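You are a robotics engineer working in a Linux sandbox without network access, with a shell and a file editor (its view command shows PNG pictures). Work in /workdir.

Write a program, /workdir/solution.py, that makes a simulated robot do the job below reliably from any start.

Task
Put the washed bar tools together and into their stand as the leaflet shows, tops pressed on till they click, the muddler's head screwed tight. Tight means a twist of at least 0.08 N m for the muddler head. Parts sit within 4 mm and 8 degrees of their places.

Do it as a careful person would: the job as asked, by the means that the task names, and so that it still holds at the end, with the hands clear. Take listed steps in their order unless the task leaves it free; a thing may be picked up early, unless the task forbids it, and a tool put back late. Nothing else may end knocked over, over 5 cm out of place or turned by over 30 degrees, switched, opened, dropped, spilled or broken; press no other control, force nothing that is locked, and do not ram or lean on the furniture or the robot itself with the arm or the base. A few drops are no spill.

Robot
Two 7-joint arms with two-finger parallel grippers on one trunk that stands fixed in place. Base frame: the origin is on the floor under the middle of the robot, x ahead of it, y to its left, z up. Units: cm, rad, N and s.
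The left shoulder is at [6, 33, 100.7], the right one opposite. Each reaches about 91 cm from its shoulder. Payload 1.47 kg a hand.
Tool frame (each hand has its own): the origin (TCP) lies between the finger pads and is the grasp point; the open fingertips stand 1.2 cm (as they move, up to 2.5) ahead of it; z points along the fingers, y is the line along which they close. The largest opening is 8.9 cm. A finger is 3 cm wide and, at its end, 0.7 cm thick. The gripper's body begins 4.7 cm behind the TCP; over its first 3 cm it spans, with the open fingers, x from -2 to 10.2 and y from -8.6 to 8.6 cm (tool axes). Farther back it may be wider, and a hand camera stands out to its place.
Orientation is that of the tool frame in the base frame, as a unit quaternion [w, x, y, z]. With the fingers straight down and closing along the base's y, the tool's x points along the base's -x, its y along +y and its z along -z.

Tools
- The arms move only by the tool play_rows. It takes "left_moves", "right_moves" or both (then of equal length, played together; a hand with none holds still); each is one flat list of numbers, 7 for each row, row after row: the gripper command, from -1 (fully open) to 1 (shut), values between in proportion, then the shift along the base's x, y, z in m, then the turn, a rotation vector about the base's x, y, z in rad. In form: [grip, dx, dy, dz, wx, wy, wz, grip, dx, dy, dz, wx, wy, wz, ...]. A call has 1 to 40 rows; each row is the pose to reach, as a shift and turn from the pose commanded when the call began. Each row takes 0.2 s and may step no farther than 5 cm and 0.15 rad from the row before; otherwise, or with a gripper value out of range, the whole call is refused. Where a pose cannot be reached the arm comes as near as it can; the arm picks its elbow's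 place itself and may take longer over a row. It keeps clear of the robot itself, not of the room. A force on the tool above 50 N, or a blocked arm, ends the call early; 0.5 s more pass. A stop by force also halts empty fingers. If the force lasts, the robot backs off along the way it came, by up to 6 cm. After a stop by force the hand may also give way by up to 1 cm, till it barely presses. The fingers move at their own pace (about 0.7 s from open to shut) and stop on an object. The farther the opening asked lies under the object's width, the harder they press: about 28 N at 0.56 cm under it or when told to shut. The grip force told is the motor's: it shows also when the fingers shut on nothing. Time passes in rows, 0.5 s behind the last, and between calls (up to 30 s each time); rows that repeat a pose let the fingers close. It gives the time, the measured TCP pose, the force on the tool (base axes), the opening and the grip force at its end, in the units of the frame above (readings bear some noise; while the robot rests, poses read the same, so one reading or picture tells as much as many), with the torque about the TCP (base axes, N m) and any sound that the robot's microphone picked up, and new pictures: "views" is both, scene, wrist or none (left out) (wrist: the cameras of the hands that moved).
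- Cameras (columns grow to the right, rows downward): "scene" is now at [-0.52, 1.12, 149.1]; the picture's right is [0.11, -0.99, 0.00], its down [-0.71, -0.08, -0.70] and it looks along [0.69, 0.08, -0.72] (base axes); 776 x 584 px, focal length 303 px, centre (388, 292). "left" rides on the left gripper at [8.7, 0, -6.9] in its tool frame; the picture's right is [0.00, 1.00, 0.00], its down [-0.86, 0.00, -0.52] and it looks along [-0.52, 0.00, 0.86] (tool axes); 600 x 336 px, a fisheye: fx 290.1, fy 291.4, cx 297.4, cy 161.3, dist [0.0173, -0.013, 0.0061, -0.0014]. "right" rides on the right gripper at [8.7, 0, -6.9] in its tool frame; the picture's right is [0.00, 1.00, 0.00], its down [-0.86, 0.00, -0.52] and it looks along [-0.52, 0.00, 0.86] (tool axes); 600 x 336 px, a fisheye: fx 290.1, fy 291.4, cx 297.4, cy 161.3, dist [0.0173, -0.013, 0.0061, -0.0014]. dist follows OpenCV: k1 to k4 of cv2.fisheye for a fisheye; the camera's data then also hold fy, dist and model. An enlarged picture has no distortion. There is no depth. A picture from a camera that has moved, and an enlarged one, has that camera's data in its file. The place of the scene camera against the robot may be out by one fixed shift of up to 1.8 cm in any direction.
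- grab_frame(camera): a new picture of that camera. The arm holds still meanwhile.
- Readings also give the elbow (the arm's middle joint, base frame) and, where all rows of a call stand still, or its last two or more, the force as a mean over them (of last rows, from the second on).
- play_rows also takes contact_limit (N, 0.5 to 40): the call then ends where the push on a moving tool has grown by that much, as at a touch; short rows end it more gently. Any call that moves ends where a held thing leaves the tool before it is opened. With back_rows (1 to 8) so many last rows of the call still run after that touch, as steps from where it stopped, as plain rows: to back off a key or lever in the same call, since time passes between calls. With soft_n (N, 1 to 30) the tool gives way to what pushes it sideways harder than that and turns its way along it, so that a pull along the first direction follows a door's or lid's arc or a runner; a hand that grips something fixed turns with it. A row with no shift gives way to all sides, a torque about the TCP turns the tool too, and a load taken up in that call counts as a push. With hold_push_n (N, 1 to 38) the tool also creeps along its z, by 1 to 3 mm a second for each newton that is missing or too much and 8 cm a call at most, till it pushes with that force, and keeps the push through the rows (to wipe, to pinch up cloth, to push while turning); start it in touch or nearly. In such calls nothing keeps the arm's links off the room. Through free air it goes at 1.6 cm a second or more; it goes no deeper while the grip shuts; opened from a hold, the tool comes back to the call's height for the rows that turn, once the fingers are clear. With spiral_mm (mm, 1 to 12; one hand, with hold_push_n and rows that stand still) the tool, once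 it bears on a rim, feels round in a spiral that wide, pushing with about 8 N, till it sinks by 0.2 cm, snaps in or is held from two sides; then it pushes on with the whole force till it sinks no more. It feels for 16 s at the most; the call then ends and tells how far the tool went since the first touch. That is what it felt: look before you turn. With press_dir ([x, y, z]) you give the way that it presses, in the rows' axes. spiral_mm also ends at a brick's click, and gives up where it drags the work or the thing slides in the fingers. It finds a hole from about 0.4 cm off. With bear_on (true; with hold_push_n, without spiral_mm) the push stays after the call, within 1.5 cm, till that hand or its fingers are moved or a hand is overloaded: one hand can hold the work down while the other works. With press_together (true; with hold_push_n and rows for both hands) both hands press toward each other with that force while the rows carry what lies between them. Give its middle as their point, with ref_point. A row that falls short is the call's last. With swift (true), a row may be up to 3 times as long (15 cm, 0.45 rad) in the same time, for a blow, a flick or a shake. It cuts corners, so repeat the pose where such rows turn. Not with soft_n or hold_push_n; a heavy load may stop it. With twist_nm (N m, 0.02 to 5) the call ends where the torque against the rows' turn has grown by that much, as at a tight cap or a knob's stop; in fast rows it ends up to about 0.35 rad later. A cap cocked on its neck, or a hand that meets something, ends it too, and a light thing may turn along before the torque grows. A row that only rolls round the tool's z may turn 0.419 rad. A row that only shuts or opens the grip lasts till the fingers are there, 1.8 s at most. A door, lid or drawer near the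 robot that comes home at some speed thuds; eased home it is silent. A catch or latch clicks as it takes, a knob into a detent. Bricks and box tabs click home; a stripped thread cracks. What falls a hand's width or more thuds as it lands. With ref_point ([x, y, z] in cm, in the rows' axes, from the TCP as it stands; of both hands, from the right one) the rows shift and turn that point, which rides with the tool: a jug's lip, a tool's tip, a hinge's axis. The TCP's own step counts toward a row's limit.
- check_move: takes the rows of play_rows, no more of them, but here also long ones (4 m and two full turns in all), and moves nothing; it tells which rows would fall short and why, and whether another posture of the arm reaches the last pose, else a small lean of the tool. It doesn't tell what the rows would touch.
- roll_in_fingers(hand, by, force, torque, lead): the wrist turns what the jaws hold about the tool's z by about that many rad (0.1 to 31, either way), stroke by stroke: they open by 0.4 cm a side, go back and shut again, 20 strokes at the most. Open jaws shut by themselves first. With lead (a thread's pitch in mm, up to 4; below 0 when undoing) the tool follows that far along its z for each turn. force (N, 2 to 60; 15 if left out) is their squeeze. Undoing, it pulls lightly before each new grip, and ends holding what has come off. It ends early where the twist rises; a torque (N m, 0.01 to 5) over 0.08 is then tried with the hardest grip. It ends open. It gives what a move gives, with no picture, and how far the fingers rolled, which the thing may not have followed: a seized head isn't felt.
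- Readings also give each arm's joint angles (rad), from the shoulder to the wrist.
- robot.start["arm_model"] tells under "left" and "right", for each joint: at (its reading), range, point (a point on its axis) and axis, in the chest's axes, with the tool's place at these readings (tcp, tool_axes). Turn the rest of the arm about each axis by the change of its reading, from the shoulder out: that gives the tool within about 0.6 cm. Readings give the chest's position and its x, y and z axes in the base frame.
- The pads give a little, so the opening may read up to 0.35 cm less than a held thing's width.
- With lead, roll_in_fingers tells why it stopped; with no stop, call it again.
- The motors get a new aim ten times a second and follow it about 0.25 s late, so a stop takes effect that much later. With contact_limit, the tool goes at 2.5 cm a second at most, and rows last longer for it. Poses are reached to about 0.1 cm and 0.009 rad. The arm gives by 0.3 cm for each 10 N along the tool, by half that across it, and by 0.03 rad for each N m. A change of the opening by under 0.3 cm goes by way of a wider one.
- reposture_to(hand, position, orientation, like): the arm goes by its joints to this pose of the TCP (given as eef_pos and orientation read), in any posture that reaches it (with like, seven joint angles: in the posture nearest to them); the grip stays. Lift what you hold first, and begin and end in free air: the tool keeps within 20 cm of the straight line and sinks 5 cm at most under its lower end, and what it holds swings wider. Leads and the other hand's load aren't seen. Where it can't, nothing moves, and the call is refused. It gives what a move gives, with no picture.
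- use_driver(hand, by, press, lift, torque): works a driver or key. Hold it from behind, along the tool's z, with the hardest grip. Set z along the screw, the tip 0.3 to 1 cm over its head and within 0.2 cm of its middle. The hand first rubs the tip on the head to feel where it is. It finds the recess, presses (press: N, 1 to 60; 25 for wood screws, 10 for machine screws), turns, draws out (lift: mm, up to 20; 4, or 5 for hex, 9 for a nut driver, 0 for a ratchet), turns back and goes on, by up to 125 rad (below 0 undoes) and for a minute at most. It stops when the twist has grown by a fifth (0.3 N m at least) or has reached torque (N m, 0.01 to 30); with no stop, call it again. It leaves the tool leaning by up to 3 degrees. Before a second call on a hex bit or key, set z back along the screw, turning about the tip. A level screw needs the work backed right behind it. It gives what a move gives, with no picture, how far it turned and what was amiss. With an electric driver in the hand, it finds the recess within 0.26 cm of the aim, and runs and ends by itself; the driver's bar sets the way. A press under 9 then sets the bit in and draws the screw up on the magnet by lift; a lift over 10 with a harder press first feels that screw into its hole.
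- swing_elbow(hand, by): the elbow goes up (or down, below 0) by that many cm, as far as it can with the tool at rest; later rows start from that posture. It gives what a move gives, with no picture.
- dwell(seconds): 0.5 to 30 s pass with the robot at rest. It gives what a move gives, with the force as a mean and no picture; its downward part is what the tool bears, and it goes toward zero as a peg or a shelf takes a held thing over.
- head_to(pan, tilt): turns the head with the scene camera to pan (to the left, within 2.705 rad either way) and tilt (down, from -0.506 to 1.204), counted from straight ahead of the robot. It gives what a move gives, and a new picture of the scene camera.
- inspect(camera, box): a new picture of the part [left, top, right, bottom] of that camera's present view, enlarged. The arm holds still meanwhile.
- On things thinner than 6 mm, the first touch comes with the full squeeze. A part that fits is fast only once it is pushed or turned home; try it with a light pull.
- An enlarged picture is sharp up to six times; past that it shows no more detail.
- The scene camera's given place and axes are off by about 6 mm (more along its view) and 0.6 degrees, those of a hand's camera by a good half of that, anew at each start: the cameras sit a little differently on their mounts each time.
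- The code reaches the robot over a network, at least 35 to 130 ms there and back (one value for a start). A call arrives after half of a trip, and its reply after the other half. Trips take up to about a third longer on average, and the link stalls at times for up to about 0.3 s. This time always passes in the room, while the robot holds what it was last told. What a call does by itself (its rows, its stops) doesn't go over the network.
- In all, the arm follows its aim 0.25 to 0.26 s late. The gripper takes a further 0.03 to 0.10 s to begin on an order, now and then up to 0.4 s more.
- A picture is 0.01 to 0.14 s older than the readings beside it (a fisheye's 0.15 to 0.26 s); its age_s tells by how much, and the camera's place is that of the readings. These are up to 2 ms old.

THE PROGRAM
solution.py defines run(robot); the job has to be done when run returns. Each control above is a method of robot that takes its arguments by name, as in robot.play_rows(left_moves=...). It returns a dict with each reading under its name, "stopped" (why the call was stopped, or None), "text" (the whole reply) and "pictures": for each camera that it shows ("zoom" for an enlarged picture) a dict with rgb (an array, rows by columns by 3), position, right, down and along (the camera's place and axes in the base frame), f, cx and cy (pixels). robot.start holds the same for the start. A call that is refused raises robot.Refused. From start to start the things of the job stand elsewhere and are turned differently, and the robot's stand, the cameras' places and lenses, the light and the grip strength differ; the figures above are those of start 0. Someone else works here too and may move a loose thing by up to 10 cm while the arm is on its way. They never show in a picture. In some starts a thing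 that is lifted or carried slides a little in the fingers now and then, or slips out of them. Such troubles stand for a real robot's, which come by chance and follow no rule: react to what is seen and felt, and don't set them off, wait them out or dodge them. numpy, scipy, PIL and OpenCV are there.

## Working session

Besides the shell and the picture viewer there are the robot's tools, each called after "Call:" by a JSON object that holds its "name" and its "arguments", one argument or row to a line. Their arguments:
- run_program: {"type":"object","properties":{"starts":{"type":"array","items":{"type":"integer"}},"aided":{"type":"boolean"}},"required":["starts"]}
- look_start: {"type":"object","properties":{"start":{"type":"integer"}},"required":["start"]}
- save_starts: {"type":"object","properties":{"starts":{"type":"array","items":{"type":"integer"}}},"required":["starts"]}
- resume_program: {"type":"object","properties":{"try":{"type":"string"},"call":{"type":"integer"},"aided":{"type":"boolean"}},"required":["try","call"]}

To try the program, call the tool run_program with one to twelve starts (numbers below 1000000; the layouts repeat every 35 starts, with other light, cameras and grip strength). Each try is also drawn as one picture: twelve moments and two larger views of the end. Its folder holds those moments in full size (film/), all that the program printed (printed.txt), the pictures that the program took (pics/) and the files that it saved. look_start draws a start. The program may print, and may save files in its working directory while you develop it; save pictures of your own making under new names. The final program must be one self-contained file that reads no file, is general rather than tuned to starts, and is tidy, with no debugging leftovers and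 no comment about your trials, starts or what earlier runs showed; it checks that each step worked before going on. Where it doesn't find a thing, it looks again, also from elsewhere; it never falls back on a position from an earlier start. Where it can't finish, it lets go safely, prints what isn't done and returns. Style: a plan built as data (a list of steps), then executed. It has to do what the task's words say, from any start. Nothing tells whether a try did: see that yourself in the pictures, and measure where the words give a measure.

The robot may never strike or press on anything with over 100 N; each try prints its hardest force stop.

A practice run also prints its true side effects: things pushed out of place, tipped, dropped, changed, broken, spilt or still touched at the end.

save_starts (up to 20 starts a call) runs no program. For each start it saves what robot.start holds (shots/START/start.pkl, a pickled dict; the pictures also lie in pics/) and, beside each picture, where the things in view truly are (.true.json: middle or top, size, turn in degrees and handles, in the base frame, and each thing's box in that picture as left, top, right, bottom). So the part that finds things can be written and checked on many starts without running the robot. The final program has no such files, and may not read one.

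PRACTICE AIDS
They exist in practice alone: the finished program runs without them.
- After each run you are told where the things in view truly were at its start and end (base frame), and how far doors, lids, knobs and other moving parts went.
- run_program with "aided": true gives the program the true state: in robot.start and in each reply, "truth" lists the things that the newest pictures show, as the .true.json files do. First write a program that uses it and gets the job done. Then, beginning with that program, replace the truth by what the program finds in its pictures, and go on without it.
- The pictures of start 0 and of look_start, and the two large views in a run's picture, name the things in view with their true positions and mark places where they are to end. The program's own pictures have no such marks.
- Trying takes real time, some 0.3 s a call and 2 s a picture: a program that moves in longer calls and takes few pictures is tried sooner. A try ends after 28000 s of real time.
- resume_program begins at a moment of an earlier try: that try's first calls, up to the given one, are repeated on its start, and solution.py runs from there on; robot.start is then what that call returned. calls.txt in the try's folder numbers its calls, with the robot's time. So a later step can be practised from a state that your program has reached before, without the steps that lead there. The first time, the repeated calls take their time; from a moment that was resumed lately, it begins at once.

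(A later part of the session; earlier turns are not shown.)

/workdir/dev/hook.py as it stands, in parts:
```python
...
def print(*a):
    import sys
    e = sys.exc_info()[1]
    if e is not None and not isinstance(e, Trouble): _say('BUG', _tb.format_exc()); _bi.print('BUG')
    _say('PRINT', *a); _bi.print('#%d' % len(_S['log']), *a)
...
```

Call:
{"name": "run_program", "arguments": {
  "starts": [20,21,22,23,24,25,26,27,28,29]
}}

```text
start 20: the program ran to its end; ended at 1238 s after 726 calls; force stops 0; side effects: none; picture: runs/022_start20/film.png
truly, at the start (base frame, cm): brass shaker body middle [57.7, 21.5, 84.9], turned -9.0 degrees; bitters bottle middle [58.8, 32.0, 84.8], turned 22.0 degrees; wooden muddler handle middle [50.1, 18.0, 86.9], turned -89.0 degrees; large thimble measure middle [43.3, -1.8, 83.3], turned 35.0 degrees; small thimble measure middle [38.6, 6.1, 82.7], turned -36.0 degrees; brass stirrer middle [55.4, -19.7, 89.9], turned -93.0 degrees; brass stirrer middle [55.0, -26.6, 89.9], turned -93.0 degrees; cocktail pick middle [49.9, -19.5, 85.1], turned -93.0 degrees; cocktail pick middle [44.5, -19.2, 85.1], turned -93.0 degrees; cocktail pick middle [49.6, -26.4, 85.1], turned -93.0 degrees; cocktail pick middle [44.2, -26.2, 85.1], turned -93.0 degrees; julep strainer middle [61.2, -23.5, 87.6], turned -93.0 degrees; lemon reamer middle [41.6, -35.7, 86.3], turned -98.0 degrees; brass strainer top middle [43.3, 23.7, 82.5], turned -64.0 degrees; brass shaker cap middle [39.3, 12.4, 81.0], turned 148.0 degrees; muddler head middle [51.9, 33.3, 81.3], turned -19.0 degrees
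truly, at the end (base frame, cm): brass shaker body middle [59.7, 9.0, 85.7], turned 39.0 degrees; bitters bottle middle [56.3, 1.7, 85.6], turned 6.0 degrees; wooden muddler handle middle [56.2, -4.6, 87.7], turned -85.0 degrees; large thimble measure middle [51.0, 10.0, 84.1], turned 50.0 degrees; small thimble measure middle [50.4, 4.7, 83.5], turned 61.0 degrees; brass stirrer middle [62.6, -5.0, 90.2], turned -90.0 degrees; brass stirrer middle [62.5, -10.0, 90.2], turned -89.0 degrees; cocktail pick middle [50.2, -7.6, 85.3], turned -81.0 degrees; cocktail pick middle [49.9, -0.3, 85.3], turned -73.0 degrees; cocktail pick middle [50.2, -11.2, 85.3], turned -162.0 degrees; cocktail pick middle [49.9, -3.7, 85.3], turned -157.0 degrees; julep strainer middle [62.1, 1.8, 87.8], turned -90.0 degrees; lemon reamer middle [56.3, -10.4, 87.1], turned -70.0 degrees; brass strainer top middle [59.7, 9.0, 92.3], turned -75.0 degrees; brass shaker cap middle [59.7, 9.0, 94.5], turned -174.0 degrees; muddler head middle [56.2, -4.6, 94.7], turned -154.0 degrees
all done

start 21: the program ran to its end; ended at 1287 s after 784 calls; force stops 0; side effects: none; picture: runs/022_start21/film.png
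truly, at the start (base frame, cm): brass shaker body middle [72.8, 19.6, 84.9], turned -80.0 degrees; bitters bottle middle [61.7, 13.7, 84.8], turned 180.0 degrees; wooden muddler handle middle [54.9, -3.8, 86.9], turned -71.0 degrees; large thimble measure middle [54.6, 5.2, 83.3], turned -152.0 degrees; small thimble measure middle [59.1, -11.7, 82.7], turned 88.0 degrees; brass stirrer middle [71.5, -31.7, 89.9], turned -99.0 degrees; brass stirrer middle [70.4, -38.6, 89.9], turned -99.0 degrees; cocktail pick middle [66.0, -30.9, 85.1], turned -99.0 degrees; cocktail pick middle [60.7, -30.1, 85.1], turned -99.0 degrees; cocktail pick middle [65.0, -37.9, 85.1], turned -99.0 degrees; cocktail pick middle [59.6, -37.0, 85.1], turned -99.0 degrees; julep strainer middle [76.9, -36.0, 87.6], turned -99.0 degrees; lemon reamer middle [57.0, -21.9, 86.3], turned 18.0 degrees; brass strainer top middle [62.1, 21.0, 82.5], turned 174.0 degrees; brass shaker cap middle [82.9, 24.5, 81.0], turned 65.0 degrees; muddler head middle [62.7, 7.8, 81.3], turned -112.0 degrees
truly, at the end (base frame, cm): brass shaker body middle [74.5, -1.1, 85.7], turned -172.0 degrees; bitters bottle middle [71.2, -8.3, 85.6], turned -178.0 degrees; wooden muddler handle middle [71.1, -14.6, 87.7], turned -108.0 degrees; large thimble measure middle [66.0, 0.0, 84.1], turned -151.0 degrees; small thimble measure middle [65.4, -5.2, 83.5], turned 135.0 degrees; brass stirrer middle [77.3, -15.1, 90.1], turned -91.0 degrees; brass stirrer middle [77.2, -20.3, 90.1], turned -91.0 degrees; cocktail pick middle [64.8, -17.3, 85.3], turned -143.0 degrees; cocktail pick middle [65.1, -10.0, 85.3], turned -78.0 degrees; cocktail pick middle [65.1, -21.2, 85.3], turned 10.0 degrees; cocktail pick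 middle [64.8, -13.7, 85.3], turned -148.0 degrees; julep strainer middle [77.1, -8.2, 87.8], turned -90.0 degrees; lemon reamer middle [71.2, -20.3, 87.1], turned 17.0 degrees; brass strainer top middle [74.5, -1.1, 92.3], turned 82.0 degrees; brass shaker cap middle [74.5, -1.1, 94.5], turned 30.0 degrees; muddler head middle [71.1, -14.6, 94.7], turned -109.0 degrees
the body is not where it was
no longer in place: red syrup
no longer in place: cup 2
all done

start 22: the program ran to its end; ended at 1192 s after 738 calls; force stops 0; side effects: none; picture: runs/022_start22/film.png
truly, at the start (base frame, cm): brass shaker body middle [69.4, 37.0, 84.9], turned 124.0 degrees; bitters bottle middle [50.8, 12.1, 84.8], turned -17.0 degrees; wooden muddler handle middle [66.4, 17.6, 86.9], turned -102.0 degrees; large thimble measure middle [58.3, 25.5, 83.3], turned 1.0 degrees; small thimble measure middle [49.1, -4.4, 82.7], turned 6.0 degrees; brass stirrer middle [66.3, -22.0, 89.9], turned -96.0 degrees; brass stirrer middle [65.6, -29.0, 89.9], turned -96.0 degrees; cocktail pick middle [60.8, -21.6, 85.1], turned -96.0 degrees; cocktail pick middle [55.5, -21.0, 85.1], turned -96.0 degrees; cocktail pick middle [60.1, -28.5, 85.1], turned -96.0 degrees; cocktail pick middle [54.8, -28.0, 85.1], turned -96.0 degrees; julep strainer middle [71.9, -26.1, 87.6], turned -96.0 degrees; lemon reamer middle [60.4, -38.6, 86.3], turned 95.0 degrees; brass strainer top middle [65.2, 27.0, 82.5], turned 163.0 degrees; brass shaker cap middle [52.8, 19.8, 81.0], turned -161.0 degrees; muddler head middle [53.9, -0.5, 81.3], turned 154.0 degrees
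truly, at the end (base frame, cm): brass shaker body middle [69.5, 8.9, 85.7], turned 55.0 degrees; bitters bottle middle [66.2, 1.7, 85.6], turned -4.0 degrees; wooden muddler handle middle [66.2, -4.5, 87.7], turned -149.0 degrees; large thimble measure middle [61.1, 10.0, 84.1], turned -13.0 degrees; small thimble measure middle [60.4, 4.9, 83.5], turned 41.0 degrees; brass stirrer middle [72.3, -4.9, 90.1], turned -89.0 degrees; brass stirrer middle [72.2, -10.4, 90.1], turned -91.0 degrees; cocktail pick middle [60.0, -7.5, 85.3], turned -97.0 degrees; cocktail pick middle [59.9, -0.3, 85.3], turned -75.0 degrees; cocktail pick middle [59.9, -10.9, 85.3], turned -165.0 degrees; cocktail pick middle [60.2, -4.0, 85.3], turned -104.0 degrees; julep strainer middle [72.2, 1.8, 87.8], turned -91.0 degrees; lemon reamer middle [66.2, -10.4, 87.1], turned 122.0 degrees; brass strainer top middle [69.5, 8.9, 92.3], turned 148.0 degrees; brass shaker cap middle [69.5, 8.9, 94.5], turned -151.0 degrees; muddler head middle [66.2, -4.5, 94.7], turned 146.0 degrees
all done

start 23: the program ran to its end; ended at 1218 s after 757 calls; force stops 0; side effects: none; picture: runs/022_start23/film.png
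truly, at the start (base frame, cm): brass shaker body middle [66.5, 43.3, 84.9], turned 15.0 degrees; bitters bottle middle [63.7, 28.7, 84.8], turned -86.0 degrees; wooden muddler handle middle [48.2, 15.3, 86.9], turned -125.0 degrees; large thimble measure middle [48.8, 9.6, 83.3], turned -175.0 degrees; small thimble measure middle [43.1, 21.0, 82.7], turned -111.0 degrees; brass stirrer middle [61.3, -6.9, 89.9], turned -91.0 degrees; brass stirrer middle [61.2, -13.9, 89.9], turned -91.0 degrees; cocktail pick middle [55.8, -6.9, 85.1], turned -91.0 degrees; cocktail pick middle [50.4, -6.9, 85.1], turned -91.0 degrees; cocktail pick middle [55.7, -13.9, 85.1], turned -91.0 degrees; cocktail pick middle [50.3, -13.9, 85.1], turned -91.0 degrees; julep strainer middle [67.2, -10.5, 87.6], turned -91.0 degrees; lemon reamer middle [47.8, -0.1, 86.3], turned 171.0 degrees; brass strainer top middle [46.1, 28.2, 82.5], turned -145.0 degrees; brass shaker cap middle [44.0, 43.3, 81.0], turned -78.0 degrees; muddler head middle [56.5, 28.1, 81.3], turned 155.0 degrees
truly, at the end (base frame, cm): brass shaker body middle [64.6, 18.9, 85.7], turned -10.0 degrees; bitters bottle middle [61.1, 11.8, 85.6], turned -88.0 degrees; wooden muddler handle middle [61.1, 5.3, 87.7], turned -113.0 degrees; large thimble measure middle [56.1, 20.1, 84.1], turned -161.0 degrees; small thimble measure middle [55.4, 14.7, 83.5], turned -38.0 degrees; brass stirrer middle [67.2, 5.0, 90.1], turned -90.0 degrees; brass stirrer middle [67.1, -0.5, 90.1], turned -89.0 degrees; cocktail pick middle [54.8, 2.4, 85.3], turned -52.0 degrees; cocktail pick middle [54.9, 9.8, 85.3], turned -68.0 degrees; cocktail pick middle [54.8, -1.1, 85.3], turned -105.0 degrees; cocktail pick middle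 [55.1, 6.1, 85.3], turned -161.0 degrees; julep strainer middle [67.1, 11.8, 87.8], turned -90.0 degrees; lemon reamer middle [61.2, -0.4, 87.1], turned 163.0 degrees; brass strainer top middle [64.6, 18.9, 92.3], turned -152.0 degrees; brass shaker cap middle [64.6, 18.9, 94.5], turned -107.0 degrees; muddler head middle [61.1, 5.3, 94.7], turned 134.0 degrees
all done

start 24: the program ran to its end; ended at 1233 s after 752 calls; force stops 0; side effects: none; picture: runs/022_start24/film.png
truly, at the start (base frame, cm): brass shaker body middle [70.7, 16.2, 84.9], turned 2.0 degrees; bitters bottle middle [55.3, 8.1, 84.8], turned 171.0 degrees; wooden muddler handle middle [65.4, 5.9, 86.9], turned -57.0 degrees; large thimble measure middle [56.3, -4.8, 83.3], turned 83.0 degrees; small thimble measure middle [54.2, -22.4, 82.7], turned 50.0 degrees; brass stirrer middle [72.2, -29.0, 89.9], turned -90.0 degrees; brass stirrer middle [72.2, -36.0, 89.9], turned -90.0 degrees; cocktail pick middle [66.7, -29.1, 85.1], turned -90.0 degrees; cocktail pick middle [61.3, -29.1, 85.1], turned -90.0 degrees; cocktail pick middle [66.7, -36.1, 85.1], turned -90.0 degrees; cocktail pick middle [61.3, -36.1, 85.1], turned -90.0 degrees; julep strainer middle [78.2, -32.5, 87.6], turned -90.0 degrees; lemon reamer middle [69.8, -44.8, 86.3], turned -87.0 degrees; brass strainer top middle [61.2, 15.0, 82.5], turned -82.0 degrees; brass shaker cap middle [63.3, 23.7, 81.0], turned -11.0 degrees; muddler head middle [57.6, -14.1, 81.3], turned 68.0 degrees
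truly, at the end (base frame, cm): brass shaker body middle [74.6, -1.0, 85.7], turned 4.0 degrees; bitters bottle middle [71.0, -8.2, 85.6], turned 122.0 degrees; wooden muddler handle middle [71.1, -14.7, 87.7], turned -104.0 degrees; large thimble measure middle [66.0, 0.0, 84.1], turned 97.0 degrees; small thimble measure middle [65.4, -5.1, 83.5], turned 93.0 degrees; brass stirrer middle [77.2, -15.0, 90.1], turned -89.0 degrees; brass stirrer middle [77.1, -20.4, 90.1], turned -89.0 degrees; cocktail pick middle [64.9, -17.3, 85.3], turned -76.0 degrees; cocktail pick middle [64.8, -10.3, 85.3], turned -69.0 degrees; cocktail pick middle [65.1, -21.2, 85.3], turned 3.0 degrees; cocktail pick middle [64.9, -13.7, 85.3], turned -155.0 degrees; julep strainer middle [77.3, -8.3, 87.8], turned -90.0 degrees; lemon reamer middle [71.1, -20.4, 87.1], turned -65.0 degrees; brass strainer top middle [74.6, -1.0, 92.3], turned -76.0 degrees; brass shaker cap middle [74.6, -1.0, 94.5], turned -16.0 degrees; muddler head middle [71.1, -14.7, 94.7], turned 65.0 degrees
the large thimble is not where it was
all done

start 25: the program ran to its end; ended at 66 s after 51 calls; force stops 0; side effects: none; picture: runs/022_start25/film.png
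truly, at the start (base frame, cm): brass shaker body middle [56.2, 30.2, 84.9], turned -89.0 degrees; bitters bottle middle [81.6, 33.9, 84.8], turned 80.0 degrees; wooden muddler handle middle [65.7, 24.1, 86.9], turned -58.0 degrees; large thimble measure middle [63.3, 30.3, 83.3], turned 141.0 degrees; small thimble measure middle [57.7, 7.4, 82.7], turned -167.0 degrees; brass stirrer middle [72.2, -14.0, 89.9], turned -90.0 degrees; brass stirrer middle [72.2, -21.0, 89.9], turned -90.0 degrees; cocktail pick middle [66.7, -14.1, 85.1], turned -90.0 degrees; cocktail pick middle [61.3, -14.1, 85.1], turned -90.0 degrees; cocktail pick middle [66.7, -21.1, 85.1], turned -90.0 degrees; cocktail pick middle [61.3, -21.1, 85.1], turned -90.0 degrees; julep strainer middle [78.2, -17.5, 87.6], turned -90.0 degrees; lemon reamer middle [66.3, -28.3, 86.3], turned 68.0 degrees; brass strainer top middle [73.4, 32.1, 82.5], turned 119.0 degrees; brass shaker cap middle [54.9, 21.0, 81.0], turned -22.0 degrees; muddler head middle [58.5, -7.3, 81.3], turned 108.0 degrees
truly, at the end (base frame, cm): brass shaker body middle [56.2, 30.2, 84.9], turned -89.0 degrees; bitters bottle middle [81.6, 33.9, 84.8], turned 80.0 degrees; wooden muddler handle middle [65.7, 24.1, 86.9], turned -58.0 degrees; large thimble measure middle [63.3, 30.3, 83.3], turned 141.0 degrees; small thimble measure middle [57.7, 7.4, 82.7], turned -167.0 degrees; brass stirrer middle [72.2, -14.0, 89.9], turned -90.0 degrees; brass stirrer middle [72.2, -21.0, 89.9], turned -90.0 degrees; cocktail pick middle [66.7, -14.1, 85.1], turned -90.0 degrees; cocktail pick middle [61.3, -14.1, 85.1], turned -90.0 degrees; cocktail pick middle [66.7, -21.1, 85.1], turned -90.0 degrees; cocktail pick middle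 [61.3, -21.1, 85.1], turned -90.0 degrees; julep strainer middle [78.2, -17.5, 87.6], turned -90.0 degrees; lemon reamer middle [66.3, -28.3, 86.3], turned 68.0 degrees; brass strainer top middle [73.4, 32.1, 82.5], turned 119.0 degrees; brass shaker cap middle [54.9, 21.0, 81.0], turned -22.0 degrees; muddler head middle [58.5, -7.3, 81.3], turned 108.0 degrees
stopped: the rack is not in sight
not done: put body, press_on top, press_on cap, put stirrer 2, put julep, put stirrer 1, put reamer, put handle, put bottle, press_on pourer, put head, screw head, put large thimble, put small thimble, put pick 1, put pick 2, put pick 3, put pick 4

start 26: the program ran to its end; ended at 1826 s after 1063 calls; force stops 0; side effects: none; picture: runs/022_start26/film.png
truly, at the start (base frame, cm): brass shaker body middle [67.9, 42.2, 84.9], turned 96.0 degrees; bitters bottle middle [56.4, 34.9, 84.8], turned 136.0 degrees; wooden muddler handle middle [62.5, 32.8, 86.9], turned -103.0 degrees; large thimble measure middle [48.4, -1.4, 83.3], turned -126.0 degrees; small thimble measure middle [46.1, 21.1, 82.7], turned 71.0 degrees; brass stirrer middle [60.2, -10.8, 89.9], turned -93.0 degrees; brass stirrer middle [59.9, -17.8, 89.9], turned -93.0 degrees; cocktail pick middle [54.7, -10.6, 85.1], turned -93.0 degrees; cocktail pick middle [49.4, -10.4, 85.1], turned -93.0 degrees; cocktail pick middle [54.4, -17.6, 85.1], turned -93.0 degrees; cocktail pick middle [49.0, -17.4, 85.1], turned -93.0 degrees; julep strainer middle [66.1, -14.6, 87.6], turned -93.0 degrees; lemon reamer middle [78.3, -23.0, 86.3], turned 147.0 degrees; brass strainer top middle [44.1, 9.5, 82.5], turned -62.0 degrees; brass shaker cap middle [46.1, 29.1, 81.0], turned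 -18.0 degrees; muddler head middle [42.3, -1.0, 81.3], turned -129.0 degrees
truly, at the end (base frame, cm): brass shaker body middle [64.5, 19.0, 85.7], turned 74.0 degrees; bitters bottle middle [61.2, 11.8, 85.6], turned 128.0 degrees; wooden muddler handle middle [61.1, 5.4, 87.7], turned -114.0 degrees; large thimble measure middle [56.0, 20.0, 84.1], turned -101.0 degrees; small thimble measure middle [55.5, 14.8, 83.5], turned 77.0 degrees; brass stirrer middle [67.1, 4.9, 90.1], turned -91.0 degrees; brass stirrer middle [67.1, -0.4, 90.1], turned -91.0 degrees; cocktail pick middle [53.7, -11.5, 87.2], turned -34.0 degrees; cocktail pick middle [55.2, 9.9, 85.3], turned -77.0 degrees; cocktail pick middle [55.2, -0.9, 85.3], turned -74.0 degrees; cocktail pick middle [55.1, 6.0, 85.3], turned -113.0 degrees; julep strainer middle [67.1, 11.9, 87.8], turned -90.0 degrees; lemon reamer middle [61.1, -0.4, 87.1], turned -176.0 degrees; brass strainer top middle [64.5, 19.0, 92.3], turned -44.0 degrees; brass shaker cap middle [64.5, 19.0, 94.5], turned -26.0 degrees; muddler head middle [61.1, 5.4, 94.7], turned -142.0 degrees
the pick 3 does not come free
the pick 3 is not where it was
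the pick 3 is not where it was
not done: put pick 3

start 27: the program ran to its end; ended at 1183 s after 711 calls; force stops 0; side effects: none; picture: runs/022_start27/film.png
truly, at the start (base frame, cm): brass shaker body middle [69.9, 16.7, 84.9], turned -91.0 degrees; bitters bottle middle [73.0, 9.3, 84.8], turned -85.0 degrees; wooden muddler handle middle [59.6, 0.0, 86.9], turned -78.0 degrees; large thimble measure middle [54.4, -2.4, 83.3], turned -114.0 degrees; small thimble measure middle [60.5, 15.1, 82.7], turned -32.0 degrees; brass stirrer middle [70.8, -27.7, 89.9], turned -92.0 degrees; brass stirrer middle [70.6, -34.7, 89.9], turned -92.0 degrees; cocktail pick middle [65.3, -27.6, 85.1], turned -92.0 degrees; cocktail pick middle [59.9, -27.4, 85.1], turned -92.0 degrees; cocktail pick middle [65.1, -34.6, 85.1], turned -92.0 degrees; cocktail pick middle [59.7, -34.4, 85.1], turned -92.0 degrees; julep strainer middle [76.7, -31.3, 87.6], turned -92.0 degrees; lemon reamer middle [60.5, -42.4, 86.3], turned -62.0 degrees; brass strainer top middle [85.8, 23.7, 82.5], turned 102.0 degrees; brass shaker cap middle [61.1, 24.0, 81.0], turned 162.0 degrees; muddler head middle [53.8, -21.1, 81.3], turned 62.0 degrees
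truly, at the end (base frame, cm): brass shaker body middle [74.6, -1.1, 85.7], turned -103.0 degrees; bitters bottle middle [71.2, -8.2, 85.6], turned -83.0 degrees; wooden muddler handle middle [71.2, -14.6, 87.7], turned -111.0 degrees; large thimble measure middle [66.0, 0.0, 84.1], turned -118.0 degrees; small thimble measure middle [65.4, -5.1, 83.5], turned -19.0 degrees; brass stirrer middle [77.2, -15.1, 90.1], turned -90.0 degrees; brass stirrer middle [77.3, -20.5, 90.1], turned -91.0 degrees; cocktail pick middle [65.2, -17.5, 85.3], turned -18.0 degrees; cocktail pick middle [64.8, -10.4, 85.3], turned -73.0 degrees; cocktail pick middle [65.1, -21.1, 85.3], turned 0.0 degrees; cocktail pick middle [65.1, -14.0, 85.3], turned -142.0 degrees; julep strainer middle [77.2, -8.1, 87.8], turned -90.0 degrees; lemon reamer middle [71.2, -20.4, 87.1], turned -41.0 degrees; brass strainer top middle [74.6, -1.1, 92.3], turned 82.0 degrees; brass shaker cap middle [74.6, -1.1, 94.5], turned 55.0 degrees; muddler head middle [71.2, -14.6, 94.7], turned 122.0 degrees
all done

start 28: the program ran to its end; ended at 1297 s after 762 calls; force stops 0; side effects: none; picture: runs/022_start28/film.png
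truly, at the start (base frame, cm): brass shaker body middle [62.5, 19.1, 84.9], turned -171.0 degrees; bitters bottle middle [53.4, 2.7, 84.8], turned 179.0 degrees; wooden muddler handle middle [71.6, 13.7, 86.9], turned -100.0 degrees; large thimble measure middle [51.2, -10.1, 83.3], turned 89.0 degrees; small thimble measure middle [59.9, -40.4, 82.7], turned -120.0 degrees; brass stirrer middle [67.2, -24.0, 89.9], turned -90.0 degrees; brass stirrer middle [67.2, -31.0, 89.9], turned -90.0 degrees; cocktail pick middle [61.7, -24.1, 85.1], turned -90.0 degrees; cocktail pick middle [56.3, -24.1, 85.1], turned -90.0 degrees; cocktail pick middle [61.7, -31.1, 85.1], turned -90.0 degrees; cocktail pick middle [56.3, -31.1, 85.1], turned -90.0 degrees; julep strainer middle [73.2, -27.5, 87.6], turned -90.0 degrees; lemon reamer middle [53.8, -40.6, 86.3], turned 156.0 degrees; brass strainer top middle [51.0, 10.6, 82.5], turned 97.0 degrees; brass shaker cap middle [50.7, 20.9, 81.0], turned -91.0 degrees; muddler head middle [66.9, 32.5, 81.3], turned -10.0 degrees
truly, at the end (base frame, cm): brass shaker body middle [69.6, 4.0, 85.7], turned -167.0 degrees; bitters bottle middle [66.3, -3.3, 85.6], turned 138.0 degrees; wooden muddler handle middle [66.1, -9.7, 87.7], turned -153.0 degrees; large thimble measure middle [61.1, 5.1, 84.1], turned 105.0 degrees; small thimble measure middle [60.4, -0.2, 83.5], turned -66.0 degrees; brass stirrer middle [72.7, -9.9, 90.2], turned -89.0 degrees; brass stirrer middle [72.1, -15.4, 90.1], turned -89.0 degrees; cocktail pick middle [60.1, -12.4, 85.3], turned -76.0 degrees; cocktail pick middle [60.1, -5.0, 85.3], turned -70.0 degrees; cocktail pick middle [59.8, -16.2, 85.3], turned -161.0 degrees; cocktail pick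 middle [59.8, -8.6, 85.3], turned -154.0 degrees; julep strainer middle [72.3, -3.2, 87.8], turned -90.0 degrees; lemon reamer middle [66.2, -15.4, 87.1], turned -178.0 degrees; brass strainer top middle [69.6, 4.0, 92.3], turned 99.0 degrees; brass shaker cap middle [69.6, 4.0, 94.5], turned -102.0 degrees; muddler head middle [66.1, -9.7, 94.7], turned -138.0 degrees
no longer in place: red syrup
the cap is not where it was
all done

start 29: the program ran to its end; ended at 1296 s after 780 calls; force stops 0; side effects: none; picture: runs/022_start29/film.png
truly, at the start (base frame, cm): brass shaker body middle [88.0, 40.0, 84.9], turned 152.0 degrees; bitters bottle middle [66.2, 37.3, 84.8], turned -143.0 degrees; wooden muddler handle middle [63.0, 27.7, 86.9], turned -119.0 degrees; large thimble measure middle [55.7, 19.7, 83.3], turned -146.0 degrees; small thimble measure middle [76.3, 30.7, 82.7], turned 116.0 degrees; brass stirrer middle [71.8, -10.7, 89.9], turned -90.0 degrees; brass stirrer middle [71.8, -17.7, 89.9], turned -90.0 degrees; cocktail pick middle [66.3, -10.7, 85.1], turned -90.0 degrees; cocktail pick middle [60.9, -10.7, 85.1], turned -90.0 degrees; cocktail pick middle [66.3, -17.7, 85.1], turned -90.0 degrees; cocktail pick middle [60.9, -17.7, 85.1], turned -90.0 degrees; julep strainer middle [77.8, -14.2, 87.6], turned -90.0 degrees; lemon reamer middle [61.0, -25.6, 86.3], turned -2.0 degrees; brass strainer top middle [57.3, 44.5, 82.5], turned -179.0 degrees; brass shaker cap middle [54.6, 35.3, 81.0], turned 101.0 degrees; muddler head middle [55.5, 13.2, 81.3], turned 7.0 degrees
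truly, at the end (base frame, cm): brass shaker body middle [74.5, 18.9, 85.7], turned 152.0 degrees; bitters bottle middle [71.2, 11.9, 85.6], turned -151.0 degrees; wooden muddler handle middle [71.1, 5.5, 87.7], turned -128.0 degrees; large thimble measure middle [66.0, 20.0, 84.1], turned -145.0 degrees; small thimble measure middle [65.4, 14.7, 83.5], turned 171.0 degrees; brass stirrer middle [77.2, 5.0, 90.1], turned -89.0 degrees; brass stirrer middle [77.5, -0.1, 90.2], turned -89.0 degrees; cocktail pick middle [65.0, 2.5, 85.3], turned -36.0 degrees; cocktail pick middle [64.9, 9.7, 85.3], turned -68.0 degrees; cocktail pick middle [65.9, -5.8, 80.4], turned -79.0 degrees; cocktail pick middle [65.0, 6.3, 85.3], turned -114.0 degrees; julep strainer middle [77.2, 11.8, 87.8], turned -90.0 degrees; lemon reamer middle [71.2, -0.4, 87.1], turned 17.0 degrees; brass strainer top middle [74.5, 18.9, 92.3], turned 142.0 degrees; brass shaker cap middle [74.5, 18.9, 94.5], turned 54.0 degrees; muddler head middle [71.1, 5.5, 94.7], turned -89.0 degrees
the cap is not where it was
the pick 4 left the fingers
no grip on the pick 4 keeps clear of the other things
no grip on the pick 4 keeps clear of the other things
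no grip on the pick 4 keeps clear of the other things
not done: put pick 4
```

```bash
cd /workdir/runs; ls 022_start25 022_start25/pics | head -70; cat 022_start25/calls.txt | cut -c1-150 | head -60
```

```text
022_start25:
calls.txt
film
film.png
pics
printed.txt
solution.py

022_start25/pics:
000_left.json
000_left.png
000_right.json
000_right.png
000_scene.json
000_scene.png
004_scene.json
004_scene.png
005_zoom.json
005_zoom.png
006_zoom.json
006_zoom.png
010_left.json
010_left.png
013_left.json
013_left.png
017_left.json
017_left.png
020_left.json
020_left.png
024_zoom.json
024_zoom.png
027_zoom.json
027_zoom.png
031_zoom.json
031_zoom.png
037_right.json
037_right.png
041_right.json
041_right.png
044_right.json
044_right.png
048_right.json
048_right.png
051_zoom.json
051_zoom.png
055_zoom.json
055_zoom.png
058_zoom.json
058_zoom.png
1 3.2 s reposture_to
2 6.0 s reposture_to
3 7.3 s head_to
4 8.9 s inspect
5 9.0 s inspect
6 11.9 s play_rows
7 13.1 s dwell
8 13.2 s grab_frame
9 14.9 s play_rows
10 16.1 s dwell
11 16.2 s grab_frame
12 18.6 s play_rows
13 19.8 s dwell
14 19.9 s grab_frame
15 21.7 s play_rows
16 22.8 s dwell
17 23.0 s grab_frame
18 25.0 s play_rows
19 26.1 s dwell
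20 26.2 s inspect
21 28.1 s play_rows
22 29.3 s dwell
23 29.4 s inspect
24 31.5 s play_rows
25 32.7 s dwell
26 32.8 s inspect
27 33.9 s play_rows
28 36.6 s reposture_to
29 39.8 s play_rows
30 41.0 s dwell
31 41.1 s grab_frame
32 43.6 s play_rows
33 44.7 s dwell
34 44.8 s grab_frame
35 46.6 s play_rows
36 47.7 s dwell
37 47.9 s grab_frame
38 50.3 s play_rows
39 51.4 s dwell
40 51.6 s grab_frame
41 54.0 s play_rows
42 55.1 s dwell
43 55.3 s inspect
44 57.9 s play_rows
45 59.0 s dwell
46 59.2 s inspect
47 61.3 s play_rows
48 62.4 s dwell
49 62.6 s inspect
50 63.7 s play_rows
51 66.1 s reposture_to
```

View /workdir/runs/022_start26/film.png

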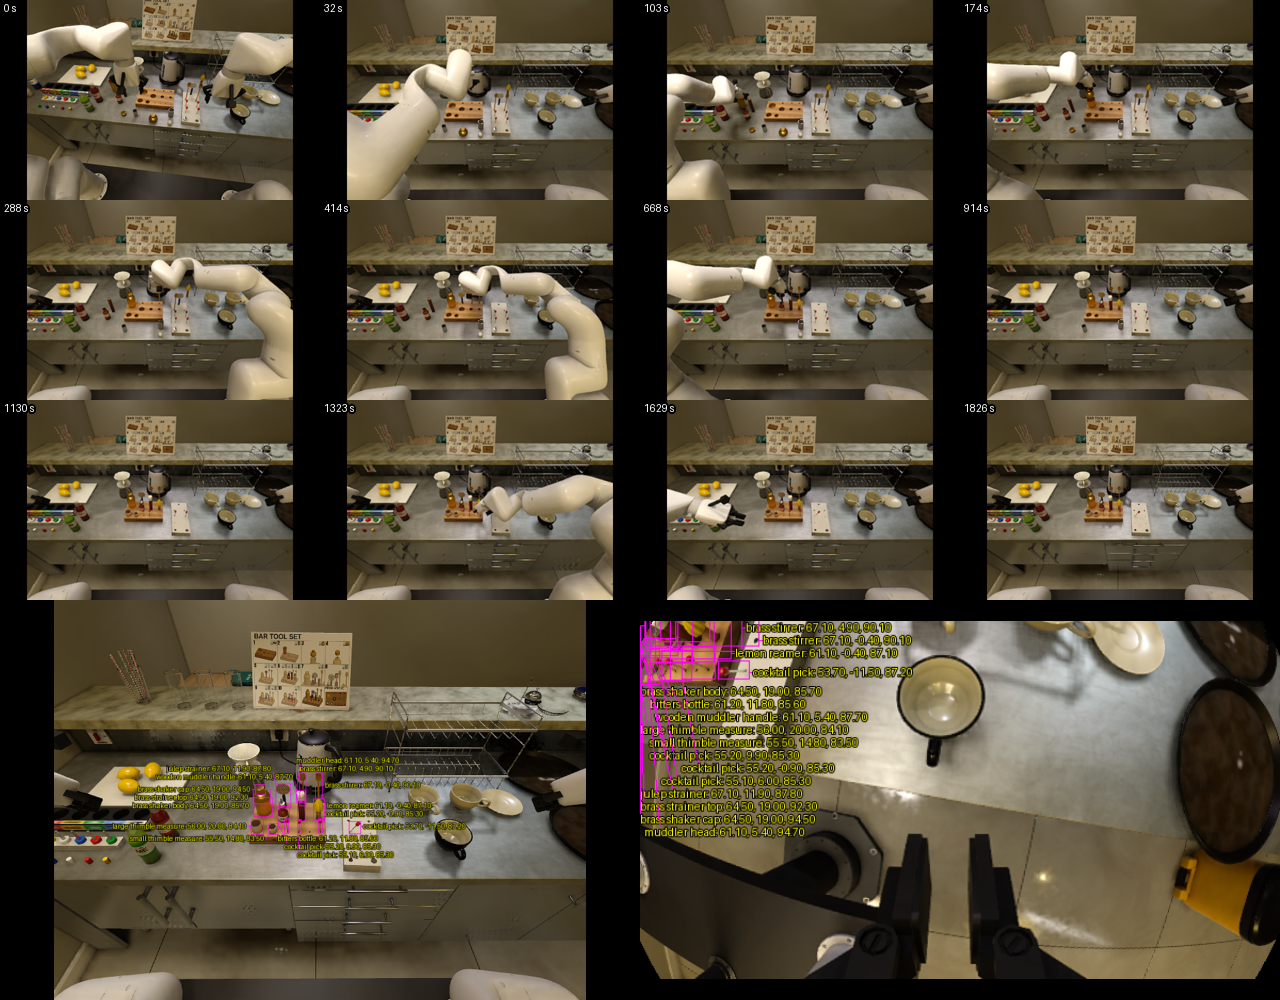

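View /workdir/runs/022_start29/film.png

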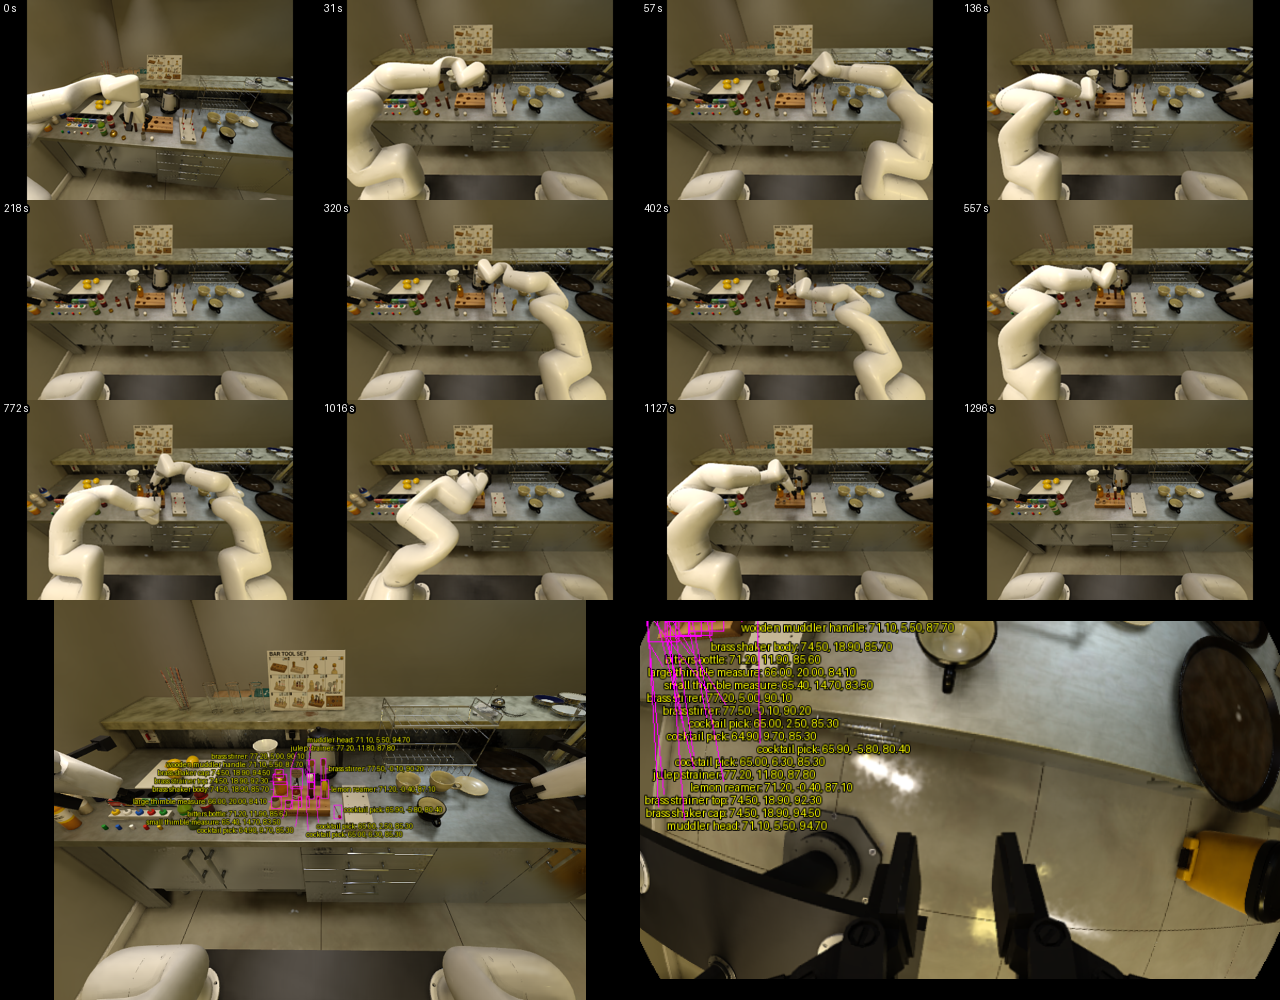

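```bash
cd /workdir/dev; cat ../runs/022_start25/pics/006_zoom.json; python3 - <<'EOF'
import cv2,numpy as np
d='/workdir/runs/022_start25/pics/'
ims=[cv2.imread(d+f+'.png') for f in ('006_zoom','037_right','041_right','044_right','048_right')]
print([i.shape for i in ims])
a=np.vstack([np.hstack(ims[1:3]),np.hstack(ims[3:5])])
b=ims[0]; b=np.pad(b,((0,0),(0,a.shape[1]-b.shape[1]),(0,0)))
cv2.imwrite('/tmp/a.png',np.vstack([b,a]))
EOF
sed -n '/^class Block/,$p' src/p3_shapes.py; sed -n 1,25p src/p3_shapes.py
```

```text
{"position": [-0.17, -0.0, 149.56], "right": [-0.0003, -1.0, 0.0], "down": [-0.6821, 0.0002, -0.7312], "along": [0.7312, -0.0002, -0.6821], "f": 1139.6, "cx": 154.0, "cy": 296.5, "age_s": 0.042}[(584, 776, 3), (336, 600, 3), (336, 600, 3), (336, 600, 3), (336, 600, 3)]
class Block:
    """A block with holes in its top; the origin lies in the top, x points away from the robot."""

    def __init__(self, low, high, height, holes):
        self.low, self.high, self.height = np.array(low), np.array(high), height
        self.holes = {name: Hole(*hole) for name, hole in holes.items()}
        self.solid = Boxes([box([*low, -height], [*high, 0])])
        self.skin = self.solid.skin
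        self.centre, self.bound = self.solid.centres[0], norm(self.solid.halves[0])

    def seat(self, name, depth):
        """The point that lies this deep in the hole of this name."""
        hole = self.holes[name]
        return np.array([hole.x, hole.y, -depth])

    def depth(self, points):
        """How far each point lies inside."""
        off_holes = [np.maximum(norm(points[:, :2] - [hole.x, hole.y]) - hole.radius, -HOLE_DEPTH - points[:, 2])
                     for hole in self.holes.values()]
        return np.min([-self.solid.distance(points), *off_holes], 0)

    def patches(self, eye):
        return ()

    def edges(self, eye, step):
        points, tangents = [], []
        for hole in self.holes.values():
            c = circle(hole.radius, step)
            points.append(hole.radius * c + [hole.x, hole.y, 0])
            tangents.append(np.c_[-c[:, 1], c[:, 0], c[:, 2]])
        (x0, y0), (x1, y1) = self.low, self.high
        corners = np.array([[x0, y0, 0], [x1, y0, 0], [x1, y1, 0], [x0, y1, 0]])
        for a, b in zip(corners, np.roll(corners, 1, 0)):
            t = np.linspace(0.02, 0.98, int(norm(b - a) / step / 2))[:, None]
            points.append(a + t * (b - a))
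            tangents.append(np.tile(unit(b - a), (len(t), 1)))
        return np.vstack(points), np.vstack(tangents)

    def hides(self, points, eye, margin=0.0):
        return self.solid.hides(points, eye, -0.03)


SYRUP = [(0, 2.5), (10.7, 2.5), (13.3, 1.25), (15.3, 1.25)]
SHAPES = {
    'stand': Block((-8.2, -14.6), (7.8, 11.0), height=4.0, holes={
        'body': (3.4, 7.2, 2.6), 'julep': (6, 0, 0.66), 'stirrer 1': (6, -6.8, 0.5), 'stirrer 2': (6, -12.2, 0.5),
        'bottle': (0, 0, 2.0), 'handle': (0, -6.4, 1.2), 'reamer': (0, -12.2, 0.95),
        'large thimble': (-5.2, 8.2, 1.8), 'small thimble': (-5.8, 3.0, 1.4), 'pick 1': (-6.2, -2.0, 0.265),
        'pick 2': (-6.2, -5.6, 0.265), 'pick 3': (-6.2, -9.2, 0.265), 'pick 4': (-6.2, -12.8, 0.265)}),
    'rack': Block((-23.7, -5.5), (1.75, 5.5), height=3.8, holes={
        'julep': (0, 0, 0.66), 'stirrer 1': (-6.05, 3.5, 0.5), 'stirrer 2': (-6.05, -3.5, 0.5),
        'pick 1': (-16.9, 3.5, 0.265), 'pick 2': (-16.9, -3.5, 0.265), 'pick 3': (-11.5, 3.5, 0.265),
        'pick 4': (-11.5, -3.5, 0.265), 'pourer': (-22.0, 3.5, 0.68), 'spare': (-22.0, -3.5, 0.9)}),
    'body': Turned([(0, 2.27), (9.8, 2.83)], [1], [(1, 9.5, 'brass')]),
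    'top': Turned([(0, 2.36), (0.65, 2.4), (0.7, 2.8), (1.5, 2.85), (2.3, 2.65), (3.0, 2.35), (3.7, 1.27),
                   (4.95, 1.27), (5.1, 1.12)], [8], [(1, 5.2, 'brass')]),
    'cap': Turned([(0, 1.57), (2.0, 1.57), (2.1, 1.44)], [2, (0, 1.38)], [(0.3, 2.2, 'brass')], hollow=(0, 1.5, 1.38)),
    'bottle': Turned([(0, 1.9), (5.7, 1.9), (6.8, 1.68), (7.85, 1.05), (9.6, 1.05)], [1, 4, (3.3, 1.9), (9.6, 0.66)],
                     [(0.3, 3.1, 'red glass'), (3.5, 5.5, 'cream'), (5.9, 9.5, 'red glass')]),
    'pourer': Turned([(0, 0.43), (0.2, 0.55), (1.3, 0.55), (1.3, 1.02), (2.3, 1.02), (2.3, 0.38), (4.5, 0.2)], [4, 6],
                     [(1.4, 4.6, 'steel')]),
    'handle': Turned([(0, 1.1), (12.33, 1.1), (12.43, 1.05), (12.43, 0.38), (13.7, 0.38), (13.8, 0.31)], [2, 5],
                     [(0.5, 12, 'dark wood')]),
    'head': Turned([(0, 1.35), (2.3, 1.35), (2.6, 1.12)], [1], [(0.3, 2.7, 'white')], hollow=(0, 0.01, 0.42)),
    'reamer': Turned([(0, 0.83), (8, 0.83), (8, 1.62), (9.2, 1.62), (11.3, 1.05), (12.6, 0.2)], [],
                     [(0.5, 7.5, 'wood'), (8.2, 12.4, 'yellow')]),
    'large thimble': Turned([(0, 1.55), (0.15, 1.7), (6.6, 1.7)], [2], [(0.5, 6.5, 'steel')], hollow=(6.6, 0.4, 1.6)),
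    'small thimble': Turned([(0, 1.15), (0.15, 1.3), (5.4, 1.3)], [2], [(0.5, 5.3, 'steel')], hollow=(5.4, 0.4, 1.2)),
    'pick': Turned([(0, 0.1), (0.5, 0.17), (7.65, 0.17), (7.65, 0.59), (8.65, 0.59), (9, 0.24)], [4, 5],
                   [(7.9, 9.1, 'red')]),
    'stirrer': Turned([(0, 0.25), (0.15, 0.4), (4.1, 0.4), (4.5, 0.27), (15.2, 0.27)], [], [(0.5, 18.5, 'brass')],
                      Blade(lens(0.25, 1.8), 0.6, 16.9)),
    'julep': Turned([(0, 0.42), (0.15, 0.57), (8.4, 0.57), (9, 0.35)], [], [(0.5, 8.5, 'black')],
                    Blade(Turned([(0, 2.48), (0.2, 2.48)], [0, 1]), 1, 11.5)),
    'red syrup': Turned(SYRUP, [(5.3, 2.5), (9.1, 2.5)], [(0.3, 4.5, 'red glass'), (9.5, 12.5, 'red glass')]),
    'green syrup': Turned(SYRUP, [(5.3, 2.5), (9.1, 2.5)], [(0.3, 4.5, 'green'), (9.5, 12.5, 'green')]),
    'carafe': Turned([(0, 5.15), (3, 5.45), (11.1, 3.55), (11.1, 5.1), (11.6, 5.1), (11.6, 1.95), (18.75, 5.7)],
                     [4, 6], [(12, 18.7, 'cream')]),
    'kettle': Turned([(0, 8.8), (2, 8.8), (2, 8.1), (21.3, 5.9), (23.8, 2)], [1, 3], [(0.2, 1.9, 'black')]),
    'cup': Turned([(0, 3), (2.5, 4.7), (6.45, 5.5)], [2]),
}


class Thing:
    """A named thing and where it is believed to be (None while that is unknown).

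    A faint thing is one that was missed in a picture although it had not moved. One that is astray may lie at any
    tilt, and one that has tumbled may stand on either end. A block's pose follows the close views of the hand that
    works at it; its anchor is where the head sees it.
    """

    def __init__(self, name, pose=None):
        self.name, self.pose, self.last_pose, self.anchor = name, pose, None, None
        self.faint, self.astray, self.tumbled, self.searches = False, False, False, 0
        self.kind = name.rstrip(' 1234')
        self.shape = SHAPES[self.kind]

    @property
    def middle(self):
        return self.pose.apply(self.shape.centre)

    def cloud(self):
        return self.pose.apply(self.shape.skin)

    def lose(self, astray=False):
        self.last_pose, self.pose, self.astray, self.searches = self.pose, None, astray, 0

    def on_counter(self):
        return isinstance(self.shape, Turned) and self.cloud()[:, 2].min() < COUNTER + 0.3

# --------------------------------------------------------------------------
# The shapes of the things
# --------------------------------------------------------------------------

COUNTER = 80.0
HOLE_DEPTH = 3.2


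def circle(radius, step):
    """Unit vectors round the z axis, about step apart at this radius."""
    a = np.linspace(0, 2 * np.pi, int(2 * np.pi * radius / step) + 6, endpoint=False)
    return np.c_[np.cos(a), np.sin(a), np.zeros_like(a)]


# Bounds on log(red / green), log(blue / green) and log(brightness / the picture's median).
COLOURS = {
    'brass': ((0.1, 0.7), (-2.6, -0.6), (-1.6, 9)), 'yellow': ((0.05, 0.45), (-9, -1.25), (-1, 9)),
    'wood': ((0.28, 0.75), (-1.4, -0.5), (-1.5, 0.5)), 'dark wood': ((0.2, 0.9), (-1.1, -0.12), (-9, -0.25)),
    'red glass': ((0.28, 2.0), (-1.3, 0.0), (-9, 0.3)), 'red': ((0.65, 9), (-0.7, 0.2), (-1.2, 9)),
    'cream': ((-0.05, 0.35), (-0.75, 0.05), (-1, 9)), 'white': ((-0.08, 0.25), (-0.55, 0.1), (-0.6, 9)),
    'steel': ((-0.12, 0.24), (-0.55, 0.12), (-1.3, 9)), 'green': ((-9, 0.05), (-9, -0.45), (-9, 9)),
    'black': ((-0.3, 0.4), (-0.6, 0.3), (-9, -0.8)),
}
```

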